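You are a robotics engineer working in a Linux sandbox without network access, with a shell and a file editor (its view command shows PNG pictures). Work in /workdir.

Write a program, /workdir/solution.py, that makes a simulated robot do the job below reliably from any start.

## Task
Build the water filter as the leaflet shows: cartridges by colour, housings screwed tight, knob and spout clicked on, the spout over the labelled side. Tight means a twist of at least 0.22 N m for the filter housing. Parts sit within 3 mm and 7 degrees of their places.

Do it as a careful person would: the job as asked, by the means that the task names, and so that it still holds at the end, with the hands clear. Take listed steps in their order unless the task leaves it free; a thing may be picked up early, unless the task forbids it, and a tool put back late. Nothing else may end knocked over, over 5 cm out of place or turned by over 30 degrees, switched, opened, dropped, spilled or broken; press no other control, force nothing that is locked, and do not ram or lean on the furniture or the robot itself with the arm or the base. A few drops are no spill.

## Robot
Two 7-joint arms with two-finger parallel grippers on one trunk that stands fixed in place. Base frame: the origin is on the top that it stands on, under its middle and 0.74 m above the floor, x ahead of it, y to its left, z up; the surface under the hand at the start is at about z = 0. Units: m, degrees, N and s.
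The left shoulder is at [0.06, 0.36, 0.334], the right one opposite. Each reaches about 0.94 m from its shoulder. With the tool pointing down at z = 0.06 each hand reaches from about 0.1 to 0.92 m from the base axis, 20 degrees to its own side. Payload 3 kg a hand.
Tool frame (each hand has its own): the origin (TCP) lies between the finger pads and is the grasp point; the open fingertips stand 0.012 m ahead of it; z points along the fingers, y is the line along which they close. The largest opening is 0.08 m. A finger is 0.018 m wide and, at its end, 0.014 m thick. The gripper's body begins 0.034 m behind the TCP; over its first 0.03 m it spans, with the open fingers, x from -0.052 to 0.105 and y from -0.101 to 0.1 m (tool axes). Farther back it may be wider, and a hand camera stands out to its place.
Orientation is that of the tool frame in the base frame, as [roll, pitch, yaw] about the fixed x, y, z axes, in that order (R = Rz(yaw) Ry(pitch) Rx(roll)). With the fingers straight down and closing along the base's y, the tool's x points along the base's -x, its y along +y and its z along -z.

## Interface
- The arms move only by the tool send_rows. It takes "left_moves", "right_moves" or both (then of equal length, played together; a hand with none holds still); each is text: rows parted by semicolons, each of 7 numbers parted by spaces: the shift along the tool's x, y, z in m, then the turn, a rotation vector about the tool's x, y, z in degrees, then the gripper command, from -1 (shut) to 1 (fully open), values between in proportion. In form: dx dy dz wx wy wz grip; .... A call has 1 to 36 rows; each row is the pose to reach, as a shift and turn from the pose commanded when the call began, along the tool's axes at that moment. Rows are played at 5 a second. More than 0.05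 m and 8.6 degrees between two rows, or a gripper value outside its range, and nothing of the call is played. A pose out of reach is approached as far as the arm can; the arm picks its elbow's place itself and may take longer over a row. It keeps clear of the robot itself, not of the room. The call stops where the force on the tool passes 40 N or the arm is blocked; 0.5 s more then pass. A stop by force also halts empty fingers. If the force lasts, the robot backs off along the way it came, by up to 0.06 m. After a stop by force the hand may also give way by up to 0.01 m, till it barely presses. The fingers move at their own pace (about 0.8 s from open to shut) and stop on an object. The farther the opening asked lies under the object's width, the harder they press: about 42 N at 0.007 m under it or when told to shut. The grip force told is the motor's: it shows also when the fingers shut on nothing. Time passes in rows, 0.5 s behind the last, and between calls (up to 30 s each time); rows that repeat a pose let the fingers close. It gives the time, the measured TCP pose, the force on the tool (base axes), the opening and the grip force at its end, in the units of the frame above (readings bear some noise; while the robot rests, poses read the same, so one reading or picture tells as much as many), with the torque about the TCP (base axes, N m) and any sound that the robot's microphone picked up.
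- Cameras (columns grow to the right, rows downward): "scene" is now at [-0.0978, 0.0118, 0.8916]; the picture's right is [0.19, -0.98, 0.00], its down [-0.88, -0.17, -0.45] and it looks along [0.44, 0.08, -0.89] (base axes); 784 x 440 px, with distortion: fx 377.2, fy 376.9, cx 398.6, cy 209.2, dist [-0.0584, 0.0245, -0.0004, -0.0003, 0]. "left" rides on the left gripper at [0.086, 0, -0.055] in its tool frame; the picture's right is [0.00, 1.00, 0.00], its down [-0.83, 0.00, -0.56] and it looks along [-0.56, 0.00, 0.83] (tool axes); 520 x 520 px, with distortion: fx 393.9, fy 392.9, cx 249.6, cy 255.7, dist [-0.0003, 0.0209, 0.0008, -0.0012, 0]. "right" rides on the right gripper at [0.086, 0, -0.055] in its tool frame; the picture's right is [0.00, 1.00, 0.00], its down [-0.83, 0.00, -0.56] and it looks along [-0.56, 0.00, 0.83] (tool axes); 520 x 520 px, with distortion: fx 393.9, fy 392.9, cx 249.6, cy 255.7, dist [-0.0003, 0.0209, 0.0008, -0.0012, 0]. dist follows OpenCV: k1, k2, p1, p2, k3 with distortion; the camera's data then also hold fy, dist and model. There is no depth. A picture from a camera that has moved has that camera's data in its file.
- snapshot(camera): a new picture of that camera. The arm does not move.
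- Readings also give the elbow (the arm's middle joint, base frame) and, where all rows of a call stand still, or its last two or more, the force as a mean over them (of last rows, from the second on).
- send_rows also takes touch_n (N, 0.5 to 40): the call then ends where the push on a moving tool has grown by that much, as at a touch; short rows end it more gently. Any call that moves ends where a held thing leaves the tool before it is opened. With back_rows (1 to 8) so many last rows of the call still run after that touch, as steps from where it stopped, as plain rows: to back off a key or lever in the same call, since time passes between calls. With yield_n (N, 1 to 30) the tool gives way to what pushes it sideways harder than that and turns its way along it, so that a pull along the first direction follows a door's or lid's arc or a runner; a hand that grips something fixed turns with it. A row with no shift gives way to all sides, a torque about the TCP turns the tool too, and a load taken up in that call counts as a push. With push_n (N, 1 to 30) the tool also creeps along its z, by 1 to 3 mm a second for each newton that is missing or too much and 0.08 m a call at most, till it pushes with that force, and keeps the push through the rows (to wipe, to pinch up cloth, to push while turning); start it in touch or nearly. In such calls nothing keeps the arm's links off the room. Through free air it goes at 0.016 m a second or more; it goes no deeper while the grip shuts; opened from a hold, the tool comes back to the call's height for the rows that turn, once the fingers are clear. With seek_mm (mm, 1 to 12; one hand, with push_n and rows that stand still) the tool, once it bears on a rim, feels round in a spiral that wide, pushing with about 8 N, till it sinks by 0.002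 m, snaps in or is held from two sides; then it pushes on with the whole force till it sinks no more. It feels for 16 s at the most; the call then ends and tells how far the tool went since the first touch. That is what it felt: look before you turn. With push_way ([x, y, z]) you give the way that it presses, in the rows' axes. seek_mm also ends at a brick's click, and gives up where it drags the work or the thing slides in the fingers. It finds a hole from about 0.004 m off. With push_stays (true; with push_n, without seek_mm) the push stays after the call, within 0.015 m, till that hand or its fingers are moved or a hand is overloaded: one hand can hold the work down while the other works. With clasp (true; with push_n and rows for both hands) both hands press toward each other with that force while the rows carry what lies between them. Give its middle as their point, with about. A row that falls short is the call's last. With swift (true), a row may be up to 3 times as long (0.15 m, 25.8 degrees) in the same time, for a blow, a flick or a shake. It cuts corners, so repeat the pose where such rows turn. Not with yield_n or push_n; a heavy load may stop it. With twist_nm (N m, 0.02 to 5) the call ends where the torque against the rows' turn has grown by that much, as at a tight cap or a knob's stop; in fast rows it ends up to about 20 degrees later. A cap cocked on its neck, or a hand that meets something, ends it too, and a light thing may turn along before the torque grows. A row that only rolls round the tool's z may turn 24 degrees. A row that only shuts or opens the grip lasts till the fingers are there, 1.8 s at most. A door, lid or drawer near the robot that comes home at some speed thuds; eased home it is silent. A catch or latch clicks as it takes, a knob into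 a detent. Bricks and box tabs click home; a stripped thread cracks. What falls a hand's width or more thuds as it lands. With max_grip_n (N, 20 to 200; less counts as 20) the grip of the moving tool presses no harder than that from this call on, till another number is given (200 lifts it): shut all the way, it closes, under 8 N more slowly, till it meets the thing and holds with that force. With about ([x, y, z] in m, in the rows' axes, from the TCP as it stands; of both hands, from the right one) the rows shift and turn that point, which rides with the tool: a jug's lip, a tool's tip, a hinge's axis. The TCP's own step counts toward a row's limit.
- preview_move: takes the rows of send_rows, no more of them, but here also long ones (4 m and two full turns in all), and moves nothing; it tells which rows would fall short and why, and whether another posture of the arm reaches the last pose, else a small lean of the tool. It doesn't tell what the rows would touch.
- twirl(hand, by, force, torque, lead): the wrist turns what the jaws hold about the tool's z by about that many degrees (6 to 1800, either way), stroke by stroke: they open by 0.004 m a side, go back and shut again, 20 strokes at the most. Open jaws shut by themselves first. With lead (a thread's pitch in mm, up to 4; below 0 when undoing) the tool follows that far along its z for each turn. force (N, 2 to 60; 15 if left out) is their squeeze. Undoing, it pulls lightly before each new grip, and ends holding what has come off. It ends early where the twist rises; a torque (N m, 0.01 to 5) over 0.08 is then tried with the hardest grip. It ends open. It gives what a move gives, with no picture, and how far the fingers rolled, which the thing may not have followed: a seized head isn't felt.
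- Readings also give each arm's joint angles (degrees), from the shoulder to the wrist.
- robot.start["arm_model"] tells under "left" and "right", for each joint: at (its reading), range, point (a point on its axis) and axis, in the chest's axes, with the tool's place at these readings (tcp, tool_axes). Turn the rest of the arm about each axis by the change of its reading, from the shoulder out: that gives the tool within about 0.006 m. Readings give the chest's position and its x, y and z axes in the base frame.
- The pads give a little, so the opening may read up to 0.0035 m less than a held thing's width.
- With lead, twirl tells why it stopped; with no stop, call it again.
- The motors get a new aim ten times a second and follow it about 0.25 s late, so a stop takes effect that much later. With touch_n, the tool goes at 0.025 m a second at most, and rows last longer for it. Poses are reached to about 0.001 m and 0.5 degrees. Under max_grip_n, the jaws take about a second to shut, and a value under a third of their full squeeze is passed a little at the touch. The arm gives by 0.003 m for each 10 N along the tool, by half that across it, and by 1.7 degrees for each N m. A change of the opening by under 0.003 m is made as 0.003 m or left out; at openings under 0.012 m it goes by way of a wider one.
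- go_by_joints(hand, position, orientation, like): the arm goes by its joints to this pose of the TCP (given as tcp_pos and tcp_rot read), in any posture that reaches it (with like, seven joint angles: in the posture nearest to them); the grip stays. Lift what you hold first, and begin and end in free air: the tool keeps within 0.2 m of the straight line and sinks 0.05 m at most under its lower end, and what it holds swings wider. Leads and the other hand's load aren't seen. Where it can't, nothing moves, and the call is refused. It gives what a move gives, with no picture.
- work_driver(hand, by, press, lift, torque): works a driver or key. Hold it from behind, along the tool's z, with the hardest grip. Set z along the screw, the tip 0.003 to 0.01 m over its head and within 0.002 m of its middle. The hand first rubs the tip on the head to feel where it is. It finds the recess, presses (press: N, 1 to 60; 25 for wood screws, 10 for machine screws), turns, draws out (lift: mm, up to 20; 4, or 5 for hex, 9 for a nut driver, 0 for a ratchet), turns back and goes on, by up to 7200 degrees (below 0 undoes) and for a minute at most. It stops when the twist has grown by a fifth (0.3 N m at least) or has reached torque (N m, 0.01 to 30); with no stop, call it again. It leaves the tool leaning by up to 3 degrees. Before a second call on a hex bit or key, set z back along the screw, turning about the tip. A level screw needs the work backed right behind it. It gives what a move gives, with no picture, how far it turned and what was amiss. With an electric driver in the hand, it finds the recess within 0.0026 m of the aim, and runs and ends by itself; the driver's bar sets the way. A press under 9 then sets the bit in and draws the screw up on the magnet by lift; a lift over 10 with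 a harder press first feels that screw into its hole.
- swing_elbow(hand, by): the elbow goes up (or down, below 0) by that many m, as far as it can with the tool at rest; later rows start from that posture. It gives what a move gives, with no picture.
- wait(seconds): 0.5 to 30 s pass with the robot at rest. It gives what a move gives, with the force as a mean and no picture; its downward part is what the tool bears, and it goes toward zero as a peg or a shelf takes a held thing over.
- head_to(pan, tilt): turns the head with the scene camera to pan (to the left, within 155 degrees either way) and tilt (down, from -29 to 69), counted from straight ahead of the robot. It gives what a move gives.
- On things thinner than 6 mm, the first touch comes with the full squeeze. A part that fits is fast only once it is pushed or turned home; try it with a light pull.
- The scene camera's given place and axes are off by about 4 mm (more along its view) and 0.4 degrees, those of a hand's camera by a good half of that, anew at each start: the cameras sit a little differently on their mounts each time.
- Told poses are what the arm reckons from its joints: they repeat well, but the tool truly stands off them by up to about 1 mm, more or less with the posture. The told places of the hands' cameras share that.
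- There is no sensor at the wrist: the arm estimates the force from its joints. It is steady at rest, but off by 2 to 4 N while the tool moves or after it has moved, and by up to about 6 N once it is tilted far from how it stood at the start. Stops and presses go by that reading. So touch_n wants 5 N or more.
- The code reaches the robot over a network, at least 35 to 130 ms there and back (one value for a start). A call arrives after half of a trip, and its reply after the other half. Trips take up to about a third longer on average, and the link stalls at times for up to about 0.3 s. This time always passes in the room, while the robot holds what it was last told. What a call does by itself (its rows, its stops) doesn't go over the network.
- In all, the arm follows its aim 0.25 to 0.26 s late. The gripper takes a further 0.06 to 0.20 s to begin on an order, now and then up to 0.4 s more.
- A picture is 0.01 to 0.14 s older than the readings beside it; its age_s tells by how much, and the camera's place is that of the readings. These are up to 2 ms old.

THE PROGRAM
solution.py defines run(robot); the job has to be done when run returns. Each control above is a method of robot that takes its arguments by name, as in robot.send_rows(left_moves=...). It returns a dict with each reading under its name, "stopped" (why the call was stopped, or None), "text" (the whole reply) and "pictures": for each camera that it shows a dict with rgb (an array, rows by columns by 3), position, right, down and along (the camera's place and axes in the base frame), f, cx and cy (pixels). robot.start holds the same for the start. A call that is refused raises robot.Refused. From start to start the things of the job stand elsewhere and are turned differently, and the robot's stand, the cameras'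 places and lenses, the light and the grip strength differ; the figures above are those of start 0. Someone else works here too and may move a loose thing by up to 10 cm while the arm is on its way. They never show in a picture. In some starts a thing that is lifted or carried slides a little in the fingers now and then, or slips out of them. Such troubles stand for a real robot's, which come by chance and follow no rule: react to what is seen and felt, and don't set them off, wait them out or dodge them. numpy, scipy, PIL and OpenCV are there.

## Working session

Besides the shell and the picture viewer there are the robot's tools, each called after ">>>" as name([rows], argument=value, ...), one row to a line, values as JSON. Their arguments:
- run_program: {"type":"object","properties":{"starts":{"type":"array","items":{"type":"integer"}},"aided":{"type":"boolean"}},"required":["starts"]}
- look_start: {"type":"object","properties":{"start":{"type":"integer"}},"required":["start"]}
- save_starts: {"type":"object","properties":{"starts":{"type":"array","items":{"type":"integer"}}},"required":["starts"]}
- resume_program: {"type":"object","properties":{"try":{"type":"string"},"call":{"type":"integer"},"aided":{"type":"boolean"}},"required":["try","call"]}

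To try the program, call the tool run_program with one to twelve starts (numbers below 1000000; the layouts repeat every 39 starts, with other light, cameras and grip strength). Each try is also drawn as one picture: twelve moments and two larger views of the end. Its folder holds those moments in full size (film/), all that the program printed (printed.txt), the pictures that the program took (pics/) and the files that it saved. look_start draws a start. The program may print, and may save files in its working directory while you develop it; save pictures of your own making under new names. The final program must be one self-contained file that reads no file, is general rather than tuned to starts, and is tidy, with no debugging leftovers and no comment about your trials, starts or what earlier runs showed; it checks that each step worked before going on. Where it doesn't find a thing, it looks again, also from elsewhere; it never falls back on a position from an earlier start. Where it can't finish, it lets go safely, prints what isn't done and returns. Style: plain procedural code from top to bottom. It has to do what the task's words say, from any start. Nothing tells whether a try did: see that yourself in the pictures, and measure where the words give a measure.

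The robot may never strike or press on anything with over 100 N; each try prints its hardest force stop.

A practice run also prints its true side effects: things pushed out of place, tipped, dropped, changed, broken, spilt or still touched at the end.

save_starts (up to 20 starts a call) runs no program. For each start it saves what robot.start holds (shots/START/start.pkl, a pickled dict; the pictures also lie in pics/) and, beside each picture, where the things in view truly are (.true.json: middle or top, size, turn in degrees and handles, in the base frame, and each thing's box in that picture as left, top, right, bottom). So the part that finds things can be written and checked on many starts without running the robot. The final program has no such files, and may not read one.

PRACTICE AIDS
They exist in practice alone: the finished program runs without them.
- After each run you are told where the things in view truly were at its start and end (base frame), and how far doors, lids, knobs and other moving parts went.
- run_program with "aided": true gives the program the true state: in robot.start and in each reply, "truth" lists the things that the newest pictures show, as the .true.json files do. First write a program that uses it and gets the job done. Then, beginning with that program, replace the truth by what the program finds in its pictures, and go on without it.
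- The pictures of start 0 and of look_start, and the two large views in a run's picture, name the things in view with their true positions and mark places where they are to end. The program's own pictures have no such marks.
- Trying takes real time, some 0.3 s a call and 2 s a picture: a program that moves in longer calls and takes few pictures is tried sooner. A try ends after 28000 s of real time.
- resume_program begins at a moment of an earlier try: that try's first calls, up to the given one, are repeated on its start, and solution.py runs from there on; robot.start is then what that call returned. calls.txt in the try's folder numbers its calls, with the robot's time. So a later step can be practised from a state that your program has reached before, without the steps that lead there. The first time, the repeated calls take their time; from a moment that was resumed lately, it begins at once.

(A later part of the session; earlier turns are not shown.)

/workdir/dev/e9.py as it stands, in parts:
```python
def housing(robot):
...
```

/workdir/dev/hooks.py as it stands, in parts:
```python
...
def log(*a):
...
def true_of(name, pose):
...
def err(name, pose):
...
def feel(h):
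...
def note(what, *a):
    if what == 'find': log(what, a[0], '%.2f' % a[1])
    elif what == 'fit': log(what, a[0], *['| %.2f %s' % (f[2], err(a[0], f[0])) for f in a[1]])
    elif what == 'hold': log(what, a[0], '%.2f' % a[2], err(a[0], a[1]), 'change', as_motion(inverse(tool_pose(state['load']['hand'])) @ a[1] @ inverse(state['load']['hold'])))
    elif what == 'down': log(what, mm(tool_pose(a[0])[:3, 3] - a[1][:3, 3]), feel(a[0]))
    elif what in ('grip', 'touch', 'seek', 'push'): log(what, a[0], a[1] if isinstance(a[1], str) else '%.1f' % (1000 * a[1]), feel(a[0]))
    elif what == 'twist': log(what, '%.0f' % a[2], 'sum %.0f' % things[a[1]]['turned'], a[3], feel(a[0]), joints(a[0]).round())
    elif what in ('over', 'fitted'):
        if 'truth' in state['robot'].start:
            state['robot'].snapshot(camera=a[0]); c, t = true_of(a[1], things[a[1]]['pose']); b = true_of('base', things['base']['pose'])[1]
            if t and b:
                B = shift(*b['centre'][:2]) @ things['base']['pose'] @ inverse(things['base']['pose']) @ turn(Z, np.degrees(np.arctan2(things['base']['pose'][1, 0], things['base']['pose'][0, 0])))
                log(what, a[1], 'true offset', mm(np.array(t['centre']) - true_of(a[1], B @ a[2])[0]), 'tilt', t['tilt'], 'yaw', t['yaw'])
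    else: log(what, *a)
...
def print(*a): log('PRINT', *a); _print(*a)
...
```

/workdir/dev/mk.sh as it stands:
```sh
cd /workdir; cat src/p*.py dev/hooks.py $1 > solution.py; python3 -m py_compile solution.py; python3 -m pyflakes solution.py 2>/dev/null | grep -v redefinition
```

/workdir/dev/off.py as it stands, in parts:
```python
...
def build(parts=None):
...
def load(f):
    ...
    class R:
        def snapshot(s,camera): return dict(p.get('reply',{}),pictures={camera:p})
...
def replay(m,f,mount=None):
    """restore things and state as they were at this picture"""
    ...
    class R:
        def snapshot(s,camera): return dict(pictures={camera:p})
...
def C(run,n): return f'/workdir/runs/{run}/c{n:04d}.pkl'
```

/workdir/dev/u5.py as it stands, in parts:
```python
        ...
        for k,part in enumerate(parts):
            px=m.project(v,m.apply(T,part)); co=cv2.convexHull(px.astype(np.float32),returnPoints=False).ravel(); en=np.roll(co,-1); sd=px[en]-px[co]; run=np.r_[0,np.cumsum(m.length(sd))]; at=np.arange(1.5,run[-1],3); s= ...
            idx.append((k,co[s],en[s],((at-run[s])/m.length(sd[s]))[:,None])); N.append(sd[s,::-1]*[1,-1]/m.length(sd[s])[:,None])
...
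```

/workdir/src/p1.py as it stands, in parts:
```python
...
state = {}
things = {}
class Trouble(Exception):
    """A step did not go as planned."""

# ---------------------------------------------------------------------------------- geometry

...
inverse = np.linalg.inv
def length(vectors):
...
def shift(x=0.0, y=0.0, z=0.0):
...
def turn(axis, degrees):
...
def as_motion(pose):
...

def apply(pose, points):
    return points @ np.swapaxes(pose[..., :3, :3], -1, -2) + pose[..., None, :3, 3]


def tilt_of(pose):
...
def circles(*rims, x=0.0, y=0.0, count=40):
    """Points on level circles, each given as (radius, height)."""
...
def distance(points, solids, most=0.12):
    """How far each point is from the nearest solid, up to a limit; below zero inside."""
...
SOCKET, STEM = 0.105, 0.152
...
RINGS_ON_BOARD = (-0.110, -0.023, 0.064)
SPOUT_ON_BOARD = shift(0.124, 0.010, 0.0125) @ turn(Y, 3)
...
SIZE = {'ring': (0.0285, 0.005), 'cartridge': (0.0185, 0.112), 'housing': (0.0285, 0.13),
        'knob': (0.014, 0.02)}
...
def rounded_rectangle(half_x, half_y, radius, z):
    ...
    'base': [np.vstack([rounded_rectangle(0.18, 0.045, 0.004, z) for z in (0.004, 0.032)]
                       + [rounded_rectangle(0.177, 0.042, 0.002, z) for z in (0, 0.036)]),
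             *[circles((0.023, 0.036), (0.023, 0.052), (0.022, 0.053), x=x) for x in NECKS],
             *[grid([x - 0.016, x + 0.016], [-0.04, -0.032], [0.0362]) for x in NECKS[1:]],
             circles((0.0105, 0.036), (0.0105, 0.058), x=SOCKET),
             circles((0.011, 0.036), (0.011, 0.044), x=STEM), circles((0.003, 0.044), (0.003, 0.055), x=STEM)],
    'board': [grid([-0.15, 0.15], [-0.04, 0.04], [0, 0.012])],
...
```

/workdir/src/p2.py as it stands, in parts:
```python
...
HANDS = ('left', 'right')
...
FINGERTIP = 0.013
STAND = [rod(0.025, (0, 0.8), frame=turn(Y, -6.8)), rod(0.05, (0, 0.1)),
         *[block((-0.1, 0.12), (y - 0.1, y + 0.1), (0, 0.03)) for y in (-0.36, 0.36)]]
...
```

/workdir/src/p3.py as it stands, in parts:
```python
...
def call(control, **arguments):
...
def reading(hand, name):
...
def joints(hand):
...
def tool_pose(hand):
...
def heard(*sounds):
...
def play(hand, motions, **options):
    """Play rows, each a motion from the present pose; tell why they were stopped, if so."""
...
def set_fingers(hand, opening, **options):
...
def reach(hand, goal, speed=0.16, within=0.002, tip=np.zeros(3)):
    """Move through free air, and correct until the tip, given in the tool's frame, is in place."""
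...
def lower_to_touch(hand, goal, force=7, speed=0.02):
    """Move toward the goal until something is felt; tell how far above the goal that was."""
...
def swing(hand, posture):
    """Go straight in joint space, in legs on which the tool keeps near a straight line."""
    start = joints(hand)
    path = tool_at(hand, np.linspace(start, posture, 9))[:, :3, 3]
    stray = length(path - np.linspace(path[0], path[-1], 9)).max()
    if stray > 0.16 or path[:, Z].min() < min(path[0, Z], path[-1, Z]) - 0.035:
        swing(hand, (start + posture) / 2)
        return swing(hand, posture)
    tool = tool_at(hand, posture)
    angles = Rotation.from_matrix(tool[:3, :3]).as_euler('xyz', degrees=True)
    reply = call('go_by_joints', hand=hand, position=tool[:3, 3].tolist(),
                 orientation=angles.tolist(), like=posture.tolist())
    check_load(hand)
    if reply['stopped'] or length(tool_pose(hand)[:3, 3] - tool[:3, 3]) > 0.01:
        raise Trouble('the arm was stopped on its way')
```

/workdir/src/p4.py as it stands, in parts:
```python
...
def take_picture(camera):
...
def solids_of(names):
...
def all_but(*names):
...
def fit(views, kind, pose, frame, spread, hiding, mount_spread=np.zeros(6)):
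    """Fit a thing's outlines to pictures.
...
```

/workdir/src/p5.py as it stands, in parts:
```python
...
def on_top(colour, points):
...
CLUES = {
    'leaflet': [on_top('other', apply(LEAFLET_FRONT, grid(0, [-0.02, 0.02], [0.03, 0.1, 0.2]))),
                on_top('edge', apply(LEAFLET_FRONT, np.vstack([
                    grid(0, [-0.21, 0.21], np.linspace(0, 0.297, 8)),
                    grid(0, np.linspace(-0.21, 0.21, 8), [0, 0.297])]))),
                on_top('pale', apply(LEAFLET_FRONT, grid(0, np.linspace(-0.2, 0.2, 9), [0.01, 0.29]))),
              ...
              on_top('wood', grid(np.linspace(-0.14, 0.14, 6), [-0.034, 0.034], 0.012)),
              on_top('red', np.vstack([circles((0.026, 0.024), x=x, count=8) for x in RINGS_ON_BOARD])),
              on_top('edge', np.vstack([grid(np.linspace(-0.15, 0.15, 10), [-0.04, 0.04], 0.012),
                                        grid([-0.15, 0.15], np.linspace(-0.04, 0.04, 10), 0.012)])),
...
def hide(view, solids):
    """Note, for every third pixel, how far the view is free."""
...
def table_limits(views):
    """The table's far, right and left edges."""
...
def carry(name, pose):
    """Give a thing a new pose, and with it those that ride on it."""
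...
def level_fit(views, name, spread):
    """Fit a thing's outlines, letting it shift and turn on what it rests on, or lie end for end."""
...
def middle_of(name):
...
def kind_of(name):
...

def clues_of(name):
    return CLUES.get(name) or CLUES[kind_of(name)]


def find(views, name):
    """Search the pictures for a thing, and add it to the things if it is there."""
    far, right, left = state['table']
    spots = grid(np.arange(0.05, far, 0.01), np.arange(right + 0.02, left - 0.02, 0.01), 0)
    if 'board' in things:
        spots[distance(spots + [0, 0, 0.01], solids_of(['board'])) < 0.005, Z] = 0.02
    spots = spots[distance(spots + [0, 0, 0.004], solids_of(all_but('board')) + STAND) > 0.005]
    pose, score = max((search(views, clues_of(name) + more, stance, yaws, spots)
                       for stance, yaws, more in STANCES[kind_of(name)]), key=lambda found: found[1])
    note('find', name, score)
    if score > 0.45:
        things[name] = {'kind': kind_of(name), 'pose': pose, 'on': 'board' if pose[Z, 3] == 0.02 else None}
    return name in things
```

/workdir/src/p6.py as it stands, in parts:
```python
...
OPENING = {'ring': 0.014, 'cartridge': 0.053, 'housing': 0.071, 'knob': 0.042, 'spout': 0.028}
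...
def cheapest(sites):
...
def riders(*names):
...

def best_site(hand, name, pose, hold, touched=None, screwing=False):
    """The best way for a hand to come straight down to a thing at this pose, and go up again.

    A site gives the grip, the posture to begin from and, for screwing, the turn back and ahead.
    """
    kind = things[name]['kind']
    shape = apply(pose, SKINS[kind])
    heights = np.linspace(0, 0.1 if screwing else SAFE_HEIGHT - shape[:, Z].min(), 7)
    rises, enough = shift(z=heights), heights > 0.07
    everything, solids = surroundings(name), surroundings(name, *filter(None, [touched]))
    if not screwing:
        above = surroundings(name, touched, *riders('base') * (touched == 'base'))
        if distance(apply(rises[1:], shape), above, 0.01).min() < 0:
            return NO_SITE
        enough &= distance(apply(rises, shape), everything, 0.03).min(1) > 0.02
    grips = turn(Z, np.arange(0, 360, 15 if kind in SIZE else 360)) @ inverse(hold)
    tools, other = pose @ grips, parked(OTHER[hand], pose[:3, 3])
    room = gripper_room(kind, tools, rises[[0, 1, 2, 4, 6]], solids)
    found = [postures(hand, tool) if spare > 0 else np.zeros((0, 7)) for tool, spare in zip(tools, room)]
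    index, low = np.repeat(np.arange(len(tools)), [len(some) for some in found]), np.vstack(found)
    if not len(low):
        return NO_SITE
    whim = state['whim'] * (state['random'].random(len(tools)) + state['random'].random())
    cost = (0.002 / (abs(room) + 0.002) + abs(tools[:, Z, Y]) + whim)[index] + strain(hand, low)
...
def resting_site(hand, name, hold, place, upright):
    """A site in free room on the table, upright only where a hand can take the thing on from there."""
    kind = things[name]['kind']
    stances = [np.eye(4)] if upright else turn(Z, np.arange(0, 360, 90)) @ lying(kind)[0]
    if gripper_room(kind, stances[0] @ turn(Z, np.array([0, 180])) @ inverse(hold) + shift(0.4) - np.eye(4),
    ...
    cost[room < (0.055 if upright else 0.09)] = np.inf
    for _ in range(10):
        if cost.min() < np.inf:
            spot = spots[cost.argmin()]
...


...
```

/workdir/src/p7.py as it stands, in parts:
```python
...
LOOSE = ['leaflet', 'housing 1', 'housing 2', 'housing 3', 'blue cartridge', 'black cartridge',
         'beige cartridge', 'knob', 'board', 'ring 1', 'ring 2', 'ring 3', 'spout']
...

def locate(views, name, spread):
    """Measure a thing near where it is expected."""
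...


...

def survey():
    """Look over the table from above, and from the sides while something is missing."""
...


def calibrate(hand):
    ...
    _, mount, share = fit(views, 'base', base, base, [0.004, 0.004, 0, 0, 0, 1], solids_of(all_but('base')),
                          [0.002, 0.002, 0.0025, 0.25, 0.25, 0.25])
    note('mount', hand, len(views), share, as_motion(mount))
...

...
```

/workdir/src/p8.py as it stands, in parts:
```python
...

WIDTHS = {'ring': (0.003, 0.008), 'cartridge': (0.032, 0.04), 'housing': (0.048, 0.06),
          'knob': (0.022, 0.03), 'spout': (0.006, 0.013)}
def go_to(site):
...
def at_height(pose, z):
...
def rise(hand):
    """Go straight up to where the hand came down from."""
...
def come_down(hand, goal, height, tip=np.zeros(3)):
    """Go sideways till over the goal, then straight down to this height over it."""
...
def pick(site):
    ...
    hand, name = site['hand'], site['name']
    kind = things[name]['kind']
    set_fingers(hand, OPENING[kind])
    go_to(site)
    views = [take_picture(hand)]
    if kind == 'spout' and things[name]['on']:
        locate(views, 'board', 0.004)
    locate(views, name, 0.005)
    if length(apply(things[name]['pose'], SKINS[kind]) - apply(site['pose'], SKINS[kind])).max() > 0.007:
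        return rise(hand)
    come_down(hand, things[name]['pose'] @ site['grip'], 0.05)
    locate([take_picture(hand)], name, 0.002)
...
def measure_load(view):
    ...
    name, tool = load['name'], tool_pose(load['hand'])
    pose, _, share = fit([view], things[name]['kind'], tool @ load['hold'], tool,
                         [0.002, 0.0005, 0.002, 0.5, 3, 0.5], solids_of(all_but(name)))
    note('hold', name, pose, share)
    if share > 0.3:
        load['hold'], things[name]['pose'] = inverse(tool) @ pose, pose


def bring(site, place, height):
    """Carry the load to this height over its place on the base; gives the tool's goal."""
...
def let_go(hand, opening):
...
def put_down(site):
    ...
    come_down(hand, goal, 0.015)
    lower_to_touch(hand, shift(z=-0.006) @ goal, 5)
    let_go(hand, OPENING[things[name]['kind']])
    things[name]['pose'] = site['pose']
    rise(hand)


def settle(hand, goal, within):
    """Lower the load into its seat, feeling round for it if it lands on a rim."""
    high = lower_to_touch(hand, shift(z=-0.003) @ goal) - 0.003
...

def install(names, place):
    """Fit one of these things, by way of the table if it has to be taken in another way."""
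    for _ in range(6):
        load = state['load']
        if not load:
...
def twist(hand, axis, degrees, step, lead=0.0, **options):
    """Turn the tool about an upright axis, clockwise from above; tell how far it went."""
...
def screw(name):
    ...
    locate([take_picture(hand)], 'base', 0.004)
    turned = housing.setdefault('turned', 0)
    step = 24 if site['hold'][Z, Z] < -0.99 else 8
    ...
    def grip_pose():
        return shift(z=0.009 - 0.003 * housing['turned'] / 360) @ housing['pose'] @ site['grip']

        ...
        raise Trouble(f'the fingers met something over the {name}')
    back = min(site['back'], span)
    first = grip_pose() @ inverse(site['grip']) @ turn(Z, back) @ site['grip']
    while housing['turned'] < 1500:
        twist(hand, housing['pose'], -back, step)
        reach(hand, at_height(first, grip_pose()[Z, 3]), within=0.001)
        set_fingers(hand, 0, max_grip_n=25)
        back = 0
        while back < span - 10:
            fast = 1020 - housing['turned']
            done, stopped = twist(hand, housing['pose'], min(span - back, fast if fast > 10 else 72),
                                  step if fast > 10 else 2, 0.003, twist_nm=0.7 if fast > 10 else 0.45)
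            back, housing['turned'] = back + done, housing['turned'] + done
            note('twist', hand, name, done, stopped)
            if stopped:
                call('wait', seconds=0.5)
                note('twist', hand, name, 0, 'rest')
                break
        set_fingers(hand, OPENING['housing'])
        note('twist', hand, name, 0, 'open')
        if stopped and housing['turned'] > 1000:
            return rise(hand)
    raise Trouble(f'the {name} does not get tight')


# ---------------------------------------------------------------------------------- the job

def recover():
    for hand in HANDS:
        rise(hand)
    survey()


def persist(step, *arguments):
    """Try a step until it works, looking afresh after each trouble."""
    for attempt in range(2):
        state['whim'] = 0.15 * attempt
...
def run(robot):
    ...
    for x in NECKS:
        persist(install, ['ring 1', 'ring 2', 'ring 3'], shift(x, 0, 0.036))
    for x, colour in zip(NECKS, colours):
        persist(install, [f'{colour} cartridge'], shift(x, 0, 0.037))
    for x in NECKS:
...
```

```bash
cd /workdir; sed -i 's/px=m.project(v,m.apply(T,part));/px=m.project(v,m.apply(T,part)).clip(-1e4,1e4);/; s/at=np.arange(1.5,run\[-1\],3)/at=np.arange(1.5,run[-1],max(3,run[-1]\/600))/' dev/u5.py; time OMP_NUM_THREADS=1 python3 dev/u5.py base 021_start0 021_start4
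```

```text
91 0
{'hx': 180.22, 'hy': 45.05, 'top': 35.2, 'ins': 2.47, 'z0': 4.15, 'z1': 32.05, 'rn': 23.06, 'zn': 51.92, 'rs': 10.59, 'zs': 57.18, 'rc': 10.91, 'zc': 43.38, 'zt': 54.22, 'x0': -135.1, 'x1': -50.03, 'x2': 35.01, 'xs': 105.04, 'xt': 152.2, 'ly': 35.99, 'lz': 35.2} 0.802
{'hx': 180.29, 'hy': 45.06, 'top': 34.73, 'ins': 2.37, 'z0': 3.89, 'z1': 31.63, 'rn': 23.09, 'zn': 51.16, 'rs': 10.68, 'zs': 56.56, 'rc': 10.97, 'zc': 42.71, 'zt': 53.64, 'x0': -135.07, 'x1': -50.05, 'x2': 34.98, 'xs': 104.99, 'xt': 152.19, 'ly': 36.0, 'lz': 34.7} 0.841
{'hx': 180.38, 'hy': 45.09, 'top': 34.95, 'ins': 2.44, 'z0': 4.0, 'z1': 31.65, 'rn': 23.14, 'zn': 51.08, 'rs': 10.66, 'zs': 56.65, 'rc': 11.02, 'zc': 42.71, 'zt': 53.78, 'x0': -135.13, 'x1': -50.11, 'x2': 34.96, 'xs': 104.97, 'xt': 152.22, 'ly': 36.02, 'lz': 34.83} 0.841
held offsets nan
021_start0left [ 0.4677 -0.4026  0.4407 -0.1827 -0.1719  0.1123]
021_start0right [-0.5457 -0.8832  0.2222 -0.1477  0.0863 -0.44  ]
021_start4left [ 0.3119 -1.3255  0.1541 -0.1379  0.1131 -0.2296]
021_start4right [ 0.183  -1.3025  0.338  -0.1061 -0.0505  0.1284]
numpy/_core/fromnumeric.py:3860: RuntimeWarning: Mean of empty slice.
  return _methods._mean(a, axis=axis, dtype=dtype,
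numpy/_core/_methods.py:144: RuntimeWarning: invalid value encountered in scalar divide
  ret = ret.dtype.type(ret / rcount)

real	1m3.771s
user	1m0.635s
sys	0m2.309s
```

```bash
cd /workdir; python3 - <<'E'
p=open('src/p1.py').read()
p=p.replace("rounded_rectangle(0.177, 0.042, 0.002, z)","rounded_rectangle(0.1777, 0.0426, 0.002, z)").replace("circles((0.023, 0.036), (0.023, 0.052), (0.022, 0.053), x=x)","circles((0.023, 0.036), (0.023, 0.051), (0.022, 0.052), x=x)")
p=p.replace("circles((0.0105, 0.036), (0.0105, 0.058), x=SOCKET),\n             circles((0.011, 0.036), (0.011, 0.044), x=STEM), circles((0.003, 0.044), (0.003, 0.055), x=STEM)],","circles((0.0106, 0.036), (0.0106, 0.0578), x=SOCKET),\n             circles((0.011, 0.036), (0.011, 0.044), x=STEM),\n             circles((0.003, 0.044), (0.003, 0.054), (0.002, 0.055), x=STEM)],")
open('src/p1.py','w').write(p)
E
cat > dev/u6.py <<'E'
import sys; sys.path.insert(0,'dev')
from off import *
import collections,re
m=build(); R=collections.defaultdict(lambda:([],[]))
rng=np.random.default_rng(1)
for run in sys.argv[1:]:
    for line in open(f'runs/{run}/log.txt'):
        g=re.match(r'(\d+) t(\d+) fit (.*?) \|',line)
        if not g or int(g[2])<90: continue
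        n=int(g[1]); name=g[3]
        try: v=replay(m,C(run,n))
        except FileNotFoundError: continue
        if v['camera']=='scene': continue
        P=m.things[name]['pose'].copy(); k=m.things[name]['kind']
        R[k][0].append(round(m.level_fit([v],name,.004)[1],2))
        a=rng.uniform(0,6.3); d=rng.uniform(.025,.08); c=m.shift(*m.middle_of(name))
        m.things[name]['pose']=m.shift(d*np.cos(a),d*np.sin(a))@c@m.turn(2,rng.uniform(-20,20))@m.inverse(c)@P
        T,s=m.level_fit([v],name,.004)
        if np.linalg.norm(T[:3,3]-P[:3,3])>.01: R[k][1].append(round(s,2))
for k,(a,b) in R.items(): print(k,'true',sorted(a)[:12],'false',sorted(b)[::-1][:12])
E
export OMP_NUM_THREADS=1; python3 dev/u6.py 021_start0 >/tmp/a & python3 dev/u6.py 021_start4 > /tmp/b; wait; cat /tmp/a /tmp/b
```

```text
ring true [0.9, 0.93, 0.93, 0.94, 0.94, 0.94] false [0.16, 0.15, 0.13, 0.09, 0.08, 0.07]
base true [0.59, 0.72, 0.72, 0.77, 0.78, 0.8, 0.86, 0.86, 0.89, 0.91, 0.92, 0.92] false [0.52, 0.19, 0.18, 0.16, 0.15, 0.15, 0.13, 0.13, 0.12, 0.1, 0.1, 0.09]
cartridge true [0.56, 0.58, 0.61, 0.68, 0.7, 0.72] false [0.18, 0.17, 0.12, 0.11, 0.1, 0.08]
housing true [0.08, 0.39, 0.66, 0.66, 0.71, 0.74, 0.87] false [0.3, 0.11, 0.11, 0.1, 0.09, 0.06, 0.01]
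ring true [0.89, 0.95, 0.95, 0.95, 0.95, 0.95] false [0.17, 0.16, 0.16, 0.11, 0.06, 0.05]
base true [0.5, 0.63, 0.63, 0.71, 0.73, 0.75, 0.77, 0.77, 0.83, 0.84, 0.85, 0.85] false [0.61, 0.5, 0.2, 0.2, 0.18, 0.13, 0.13, 0.13, 0.13, 0.13, 0.13, 0.12]
cartridge true [0.47, 0.54, 0.56, 0.61, 0.64, 0.66, 0.67, 0.67] false [0.13, 0.11, 0.1, 0.08, 0.07, 0.07, 0.05, 0.04]
housing true [0.53, 0.54, 0.59, 0.6, 0.68, 0.68, 0.69, 0.69, 0.7, 0.7, 0.71, 0.74] false [0.2, 0.18, 0.18, 0.15, 0.15, 0.14, 0.11, 0.1, 0.1, 0.09, 0.09, 0.09]
knob true [0.54, 0.66] false [0.37, 0.18]
```

```bash
cd /workdir; python3 - <<'E'
p=open('src/p3.py').read()
p=p.replace("""    angles = Rotation.from_matrix(tool[:3, :3]).as_euler('xyz', degrees=True)
    reply = call('go_by_joints', hand=hand, position=tool[:3, 3].tolist(),
                 orientation=angles.tolist(), like=posture.tolist())
""","""    reply = call('go_by_joints', hand=hand, position=tool[:3, 3].tolist(),
                 orientation=roll_pitch_yaw(tool), like=posture.tolist())
""")
open('src/p3.py','w').write(p)
p=open('src/p1.py').read()
p=p.replace("""def apply(pose, points):""","""def roll_pitch_yaw(pose):
    yaw = np.arctan2(pose[Y, X], pose[X, X])
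    rest = turn(Z, -np.degrees(yaw)) @ pose
    return np.degrees([np.arctan2(-rest[Y, Z], rest[Y, Y]), np.arctan2(-rest[Z, X], rest[X, X]), yaw]).tolist()


def apply(pose, points):""")
open('src/p1.py','w').write(p)

p=open('src/p6.py').read()
p=p.replace("def best_site(hand, name, pose, hold, touched=None, screwing=False):","def best_site(hand, name, pose, hold, touched=None, screwing=False, turns=np.arange(0, 360, 15)):")
p=p.replace("grips = turn(Z, np.arange(0, 360, 15 if kind in SIZE else 360)) @ inverse(hold)","grips = turn(Z, turns if kind in SIZE else [0]) @ inverse(hold)")
open('src/p6.py','w').write(p)

p=open('src/p5.py').read()
p=p.replace("""              on_top('red', np.vstack([circles((0.026, 0.024), x=x, count=8) for x in RINGS_ON_BOARD])),
""","")
p=p.replace("""def clues_of(name):
    return CLUES.get(name) or CLUES[kind_of(name)]
""","""def clues_of(name):
    if name == 'board' and not riders('base'):
        rings = np.vstack([circles((0.026, 0.024), x=x, count=8) for x in RINGS_ON_BOARD])
        return CLUES[name][:2] + [on_top('red', rings)] + CLUES[name][2:]
    return CLUES.get(name) or CLUES[kind_of(name)]
""")
open('src/p5.py','w').write(p)

p=open('src/p7.py').read()
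a=p.index("def locate("); b=p.index("def survey(")
p=p[:a]+'''def refit(views, name, spread):
    """Measure a thing near where it is expected; tell whether it is there."""
    pose, share = level_fit(views, name, spread)
    if share > 0.33:
        carry(name, pose)
    return share > 0.33


def locate(views, name, spread):
    if not refit(views, name, spread):
        raise Trouble(f'the {name} is not where it was')


def find_all(views):
    """Find the base and all that is neither fitted nor held; tell what is missing."""
    held = [state['load']['name']] if state['load'] else []
    hand_views = [view for view in views if view['camera'] != 'scene']
    for view in views:
        view.pop('free', None)
        hide(view, view['robot'] + solids_of(held))
    state['table'] = table_limits(views)
    if not ('base' in things and refit(hand_views, 'base', 0.003)):
        if not (find(views, 'base') and refit(hand_views, 'base', 0.006)):
            return ['base']
    base = things['base']['pose']
    for view in views:
        if view['camera'] == 'scene':
            view['pose'] = view['pose'] @ fit([view], 'base', base, base, np.zeros(6), solids_of(all_but('base')),
                                              [0.003, 0.003, 0.004, 0.4, 0.4, 0.4])[1]
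    for name in all_but('base', *riders('base'), *held):
        if not refit(views, name, 0.003):
            del things[name]
    for view in views:
        del view['free']
        hide(view, view['robot'] + solids_of(all_but('board', *riders('board'))))
    for name in LOOSE:
        if name == 'spout' and name not in things and 'board' in things:
            things[name] = {'kind': name, 'pose': things['board']['pose'] @ SPOUT_ON_BOARD, 'on': 'board'}
            refit(views, name, 0.002)
        elif name not in things and name != 'spout' and find(views, name):
            refit(views, name, 0.003)
        if name in things and name != 'board':
            for view in views:
                hide(view, solids_of([name]))
    return [name for name in LOOSE if name not in things]


'''+p[b:]
p=p.replace("[0.002, 0.002, 0.0025, 0.25, 0.25, 0.25]","[0.002, 0.002, 0.003, 0.25, 0.25, 0.25]")
open('src/p7.py','w').write(p)

p=open('src/p5.py').read()
p=p.replace("""    spots = spots[distance(spots + [0, 0, 0.004], solids_of(all_but('board')) + STAND) > 0.005]
""","""    taken = solids_of(all_but('board', name, *riders(name))) + STAND
    spots = spots[distance(spots + [0, 0, 0.004], taken) > 0.005]
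""")
p=p.replace("""    if score > 0.45:
        things[name] = {'kind': kind_of(name), 'pose': pose, 'on': 'board' if pose[Z, 3] == 0.02 else None}
    return name in things
""","""    if score > 0.45:
        things.setdefault(name, {'kind': kind_of(name), 'pose': pose, 'on': 'board' if pose[Z, 3] == 0.02 else None})
        carry(name, pose)
    return score > 0.45
""")
open('src/p5.py','w').write(p)

p=open('src/p8.py').read()
p=p.replace("""    pose, _, share = fit([view], things[name]['kind'], tool @ load['hold'], tool,
                         [0.002, 0.0005, 0.002, 0.5, 3, 0.5], solids_of(all_but(name)))
    note('hold', name, pose, share)
    if share > 0.3:
        load['hold'], things[name]['pose'] = inverse(tool) @ pose, pose
""","""    kind = things[name]['kind']
    fits = [fit([view], kind, tool @ load['hold'], tool @ shift(z=0.005),
                [0.002 * more, 0.0005, 0.002 * more, 4 if kind == 'ring' else 0.5, 2 * more, 0.5],
                solids_of(all_but(name))) for more in (1, 3)]
    pose, _, share = fits[1] if fits[1][2] > fits[0][2] + 0.08 else fits[0]
    note('hold', name, pose, share, fits)
    if share < 0.33:
        raise Trouble(f'the {name} has turned in the fingers')
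    load['hold'], things[name]['pose'] = inverse(tool) @ pose, pose
""")
p=p.replace("""    lower_to_touch(hand, shift(z=-0.006) @ goal, 5)
    let_go(hand, OPENING[things[name]['kind']])
    things[name]['pose'] = site['pose']
    rise(hand)
""","""    lower_to_touch(hand, shift(z=-0.006) @ goal, 5)
    note('peek', hand, name)
    let_go(hand, OPENING[things[name]['kind']])
    things[name]['pose'] = site['pose']
    note('peek', hand, name)
    rise(hand)
    note('peek', hand, name)
""")
a=p.index("def settle("); b=p.index("def install(")
p=p[:a]+'''def press(hand, force, rows, **options):
    play(hand, [np.zeros(6)] * rows, push_n=force, push_way=(-tool_pose(hand)[Z, :3]).tolist(), **options)


def settle(hand, goal):
    """Lower the load into its seat, feeling round for it if it lands on a rim."""
    high = lower_to_touch(hand, shift(z=-0.005) @ goal) - 0.005
    note('touch', hand, high)
    if high > 0.004:
        press(hand, 8, 4, seek_mm=3)
        note('seek', hand, 0)
        high = lower_to_touch(hand, at_height(tool_pose(hand), goal[Z, 3] - 0.005)) - 0.005
        note('touch', hand, high)
    if high > 0.004:
        raise Trouble('the part does not go into its seat')


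def click(hand):
    """Push the load home till it snaps, then ease off."""
    for force in (22, 27, 30, 30):
        press(hand, force, 6)
        note('push', hand, force / 1000)
        if heard('snap', 'click'):
            return press(hand, 2, 5)
    raise Trouble('the part does not click home')


def seat_ring(hand, name):
    """Look whether the ring lies flat round its neck, and press its high side down if not."""
    seat = things[name]['pose']
    for _ in range(4):
        pose, _, share = fit([take_picture(hand)], 'ring', seat, seat, [0.0015, 0.0015, 0.005, 9, 9, 0],
                             solids_of(all_but(name)))
        note('seat', name, pose, share)
        if share > 0.5 and tilt_of(pose) < 5 and length(pose[:3, 3] - seat[:3, 3]) < 0.004:
            return
        across = shift(*seat[:3, 3]) @ turn(Z, np.degrees(np.arctan2(pose[X, Z], -pose[Y, Z])))
        site = cheapest([best_site(one, name, across, shift(z=FINGERTIP + 0.005) @ turn(X, 180), 'base',
                                   turns=np.array([-20, 0, 20, 160, 180, 200])) for one in HANDS])
        if share < 0.33 or site['cost'] == np.inf:
            break
        hand, goal = site['hand'], across @ site['grip']
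        set_fingers(hand, 0.049)
        go_to(site)
        come_down(hand, goal, 0.025)
        lower_to_touch(hand, goal)
        note('push', hand, 0)
        rise(hand)
    things[name]['on'] = None
    raise Trouble(f'the {name} does not lie in its seat')


def fit_part(site, place):
    """Fit the load at its place on the base."""
    hand, name = site['hand'], site['name']
    kind = things[name]['kind']
    goal = bring(site, place, 0.032)
    note('over', hand, name, place)
    if kind == 'ring':
        come_down(hand, goal, 0.018, state['load']['hold'][:3, 3])
    else:
        settle(hand, shift(z={'cartridge': 0, 'housing': THREAD}.get(kind, 0.002)) @ goal)
    if kind in ('knob', 'spout'):
        click(hand)
    let_go(hand, 0.012 if kind == 'ring' else OPENING[kind])
    things[name].update(pose=things['base']['pose'] @ place, on='base')
    rise(hand)
    note('fitted', hand, name, place)
    if kind == 'ring':
        seat_ring(hand, name)


'''+p[b:]
p=p.replace("    for _ in range(6):\n        load","    for _ in range(10):\n        load")
p=p.replace("""WIDTHS = {""","""THREAD, PITCH = 0.009, 0.003
WIDTHS = {""")
a=p.index("    back = min(site['back'], span)"); b=p.index("# ------",a)
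p=p[:a]+'''    back = min(site['back'], span)
    first = housing['pose'] @ turn(Z, back) @ site['grip']
    for _ in range(25):
        twist(hand, housing['pose'], -back, step)
        reach(hand, at_height(first, grip_pose()[Z, 3]), within=0.001)
        set_fingers(hand, 0, max_grip_n=25)
        back, stopped = 0, None
        while back < span - 10 and not stopped:
            fast = 360 * THREAD / PITCH - 45 - housing['turned']
            done, stopped = twist(hand, housing['pose'], min(span - back, fast if fast > 10 else 72),
                                  step if fast > 10 else 2, PITCH, twist_nm=0.7 if fast > 10 else 0.4)
            back, housing['turned'] = back + done, housing['turned'] + done
            note('twist', hand, name, done, stopped)
        if stopped:
            for _ in range(2):
                call('wait', seconds=0.5)
                note('twist', hand, name, 0, 'rest')
                done = twist(hand, housing['pose'], 2, 1)[0]
                housing['turned'] += done
            call('wait', seconds=0.5)
            note('twist', hand, name, 0, 'rest')
        set_fingers(hand, OPENING['housing'])
        note('twist', hand, name, 0, 'open')
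        if stopped and housing['turned'] > 1000:
            return rise(hand)
    raise Trouble(f'the {name} does not get tight')


'''+p[b:]
p=p.replace("shift(z=0.009 - 0.003 * housing['turned'] / 360)","shift(z=max(THREAD - PITCH * housing['turned'] / 360, 0))")
p=p.replace("turned = housing.setdefault","housing.setdefault")
p=p.replace("""    for hand in HANDS:
        rise(hand)
    survey()
""","""    for hand in HANDS:
        if state['grip'][hand] == -1 and not state['load']:
            set_fingers(hand, min(reading(hand, 'finger_gap') + 0.014, 0.08))
        rise(hand)
    survey()
""")
p=p.replace("for attempt in range(2):","for attempt in range(3):").replace("shift(x, 0, 0.036))","shift(x, 0, 0.037))")
open('src/p8.py','w').write(p)

p=open('dev/hooks.py').read()
p=p.replace("log(what, a[0], '%.2f' % a[2], err(a[0], a[1]), 'change', as_motion(inverse(tool_pose(state['load']['hand'])) @ a[1] @ inverse(state['load']['hold'])))",
 "log(what, a[0], '%.2f %.2f' % (a[3][0][2], a[3][1][2]), err(a[0], a[1]), 'change', (as_motion(inverse(tool_pose(state['load']['hand'])) @ a[1] @ inverse(state['load']['hold'])) * [1e3, 1e3, 1e3, 1, 1, 1]).round(1))\n    elif what == 'seat': log(what, a[0], '%.2f' % a[2], err(a[0], a[1]))\n    elif what == 'peek':\n        if 'truth' in state['robot'].start:\n            state['robot'].snapshot(camera=a[0]); t = true_of(a[1], things[a[1]]['pose'])[1]; log(what, t and (t['centre'], t['tilt']), tool_pose(a[0])[:3, 3], feel(a[0]), joints(a[0]).round())")
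p=p.replace("a[3], feel(a[0]), joints(a[0]).round())","str(a[3])[:12], feel(a[0]), joints(a[0]).round())")
open('dev/hooks.py','w').write(p)
E
sh dev/mk.sh; cat > dev/u7.py <<'E'
import sys,time; sys.path.insert(0,'dev')
from off import *
m=build()
run,n=sys.argv[1],int(sys.argv[2])
V=[replay(m,C(run,n+i)) for i in range(3)]; replay(m,C(run,n))
m.note=lambda w,*a: print(w,a[0],*(['%.2f'%f[2] for f in a[1]] if w=='fit' else ['%.2f'%a[1]]),end='; ')
t=time.time(); print(m.find_all(V),time.time()-t)
for k,t in m.things.items():
    c=m.middle_of(k); T=sum([v['truth'] or [] for v in V],[]); u=min(T,key=lambda u:np.linalg.norm((c-u['centre'])[:2]),default=None); print(k,t['on'],c.round(3),u and (u['name'][-8:],u['centre']),end='; ')
E
export OMP_NUM_THREADS=1; python3 dev/u7.py 021_start0 271
```

```text
fit base 0.76; fit leaflet 0.81; fit housing 1 0.21 0.22; fit housing 2 0.83 0.57; fit knob 0.64; fit board 0.68; fit spout 0.55; find housing 1 0.86; fit housing 1 0.77 0.58; [] 5.017820835113525
base None [0.235 0.09  0.   ] ('ter base', [0.235, 0.089, 0.032]); leaflet None [0.59  0.118 0.   ] ('lve knob', [0.333, 0.248, 0.01]); housing 2 None [ 0.224 -0.274  0.028] (' housing', [0.224, -0.274, 0.028]); housing 3 base [0.233 0.225 0.107] ('artridge', [0.234, 0.224, 0.093]); blue cartridge base [0.236 0.055 0.093] ('artridge', [0.236, 0.054, 0.093]); black cartridge base [0.235 0.14  0.093] ('ing ring', [0.235, 0.139, 0.04]); beige cartridge base [0.233 0.225 0.093] ('artridge', [0.234, 0.224, 0.093]); knob None [0.333 0.249 0.01 ] ('lve knob', [0.333, 0.248, 0.01]); board None [0.401 0.053 0.   ] ('er spout', [0.405, -0.108, 0.095]); ring 1 base [0.233 0.225 0.038] ('artridge', [0.234, 0.224, 0.093]); ring 2 base [0.235 0.14  0.038] ('ing ring', [0.235, 0.139, 0.04]); ring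 3 base [0.236 0.055 0.038] ('artridge', [0.236, 0.054, 0.093]); spout board [ 0.408 -0.07   0.012] ('er spout', [0.405, -0.108, 0.095]); housing 1 None [ 0.353 -0.186  0.028] (' housing', [0.352, -0.185, 0.028]); 
```

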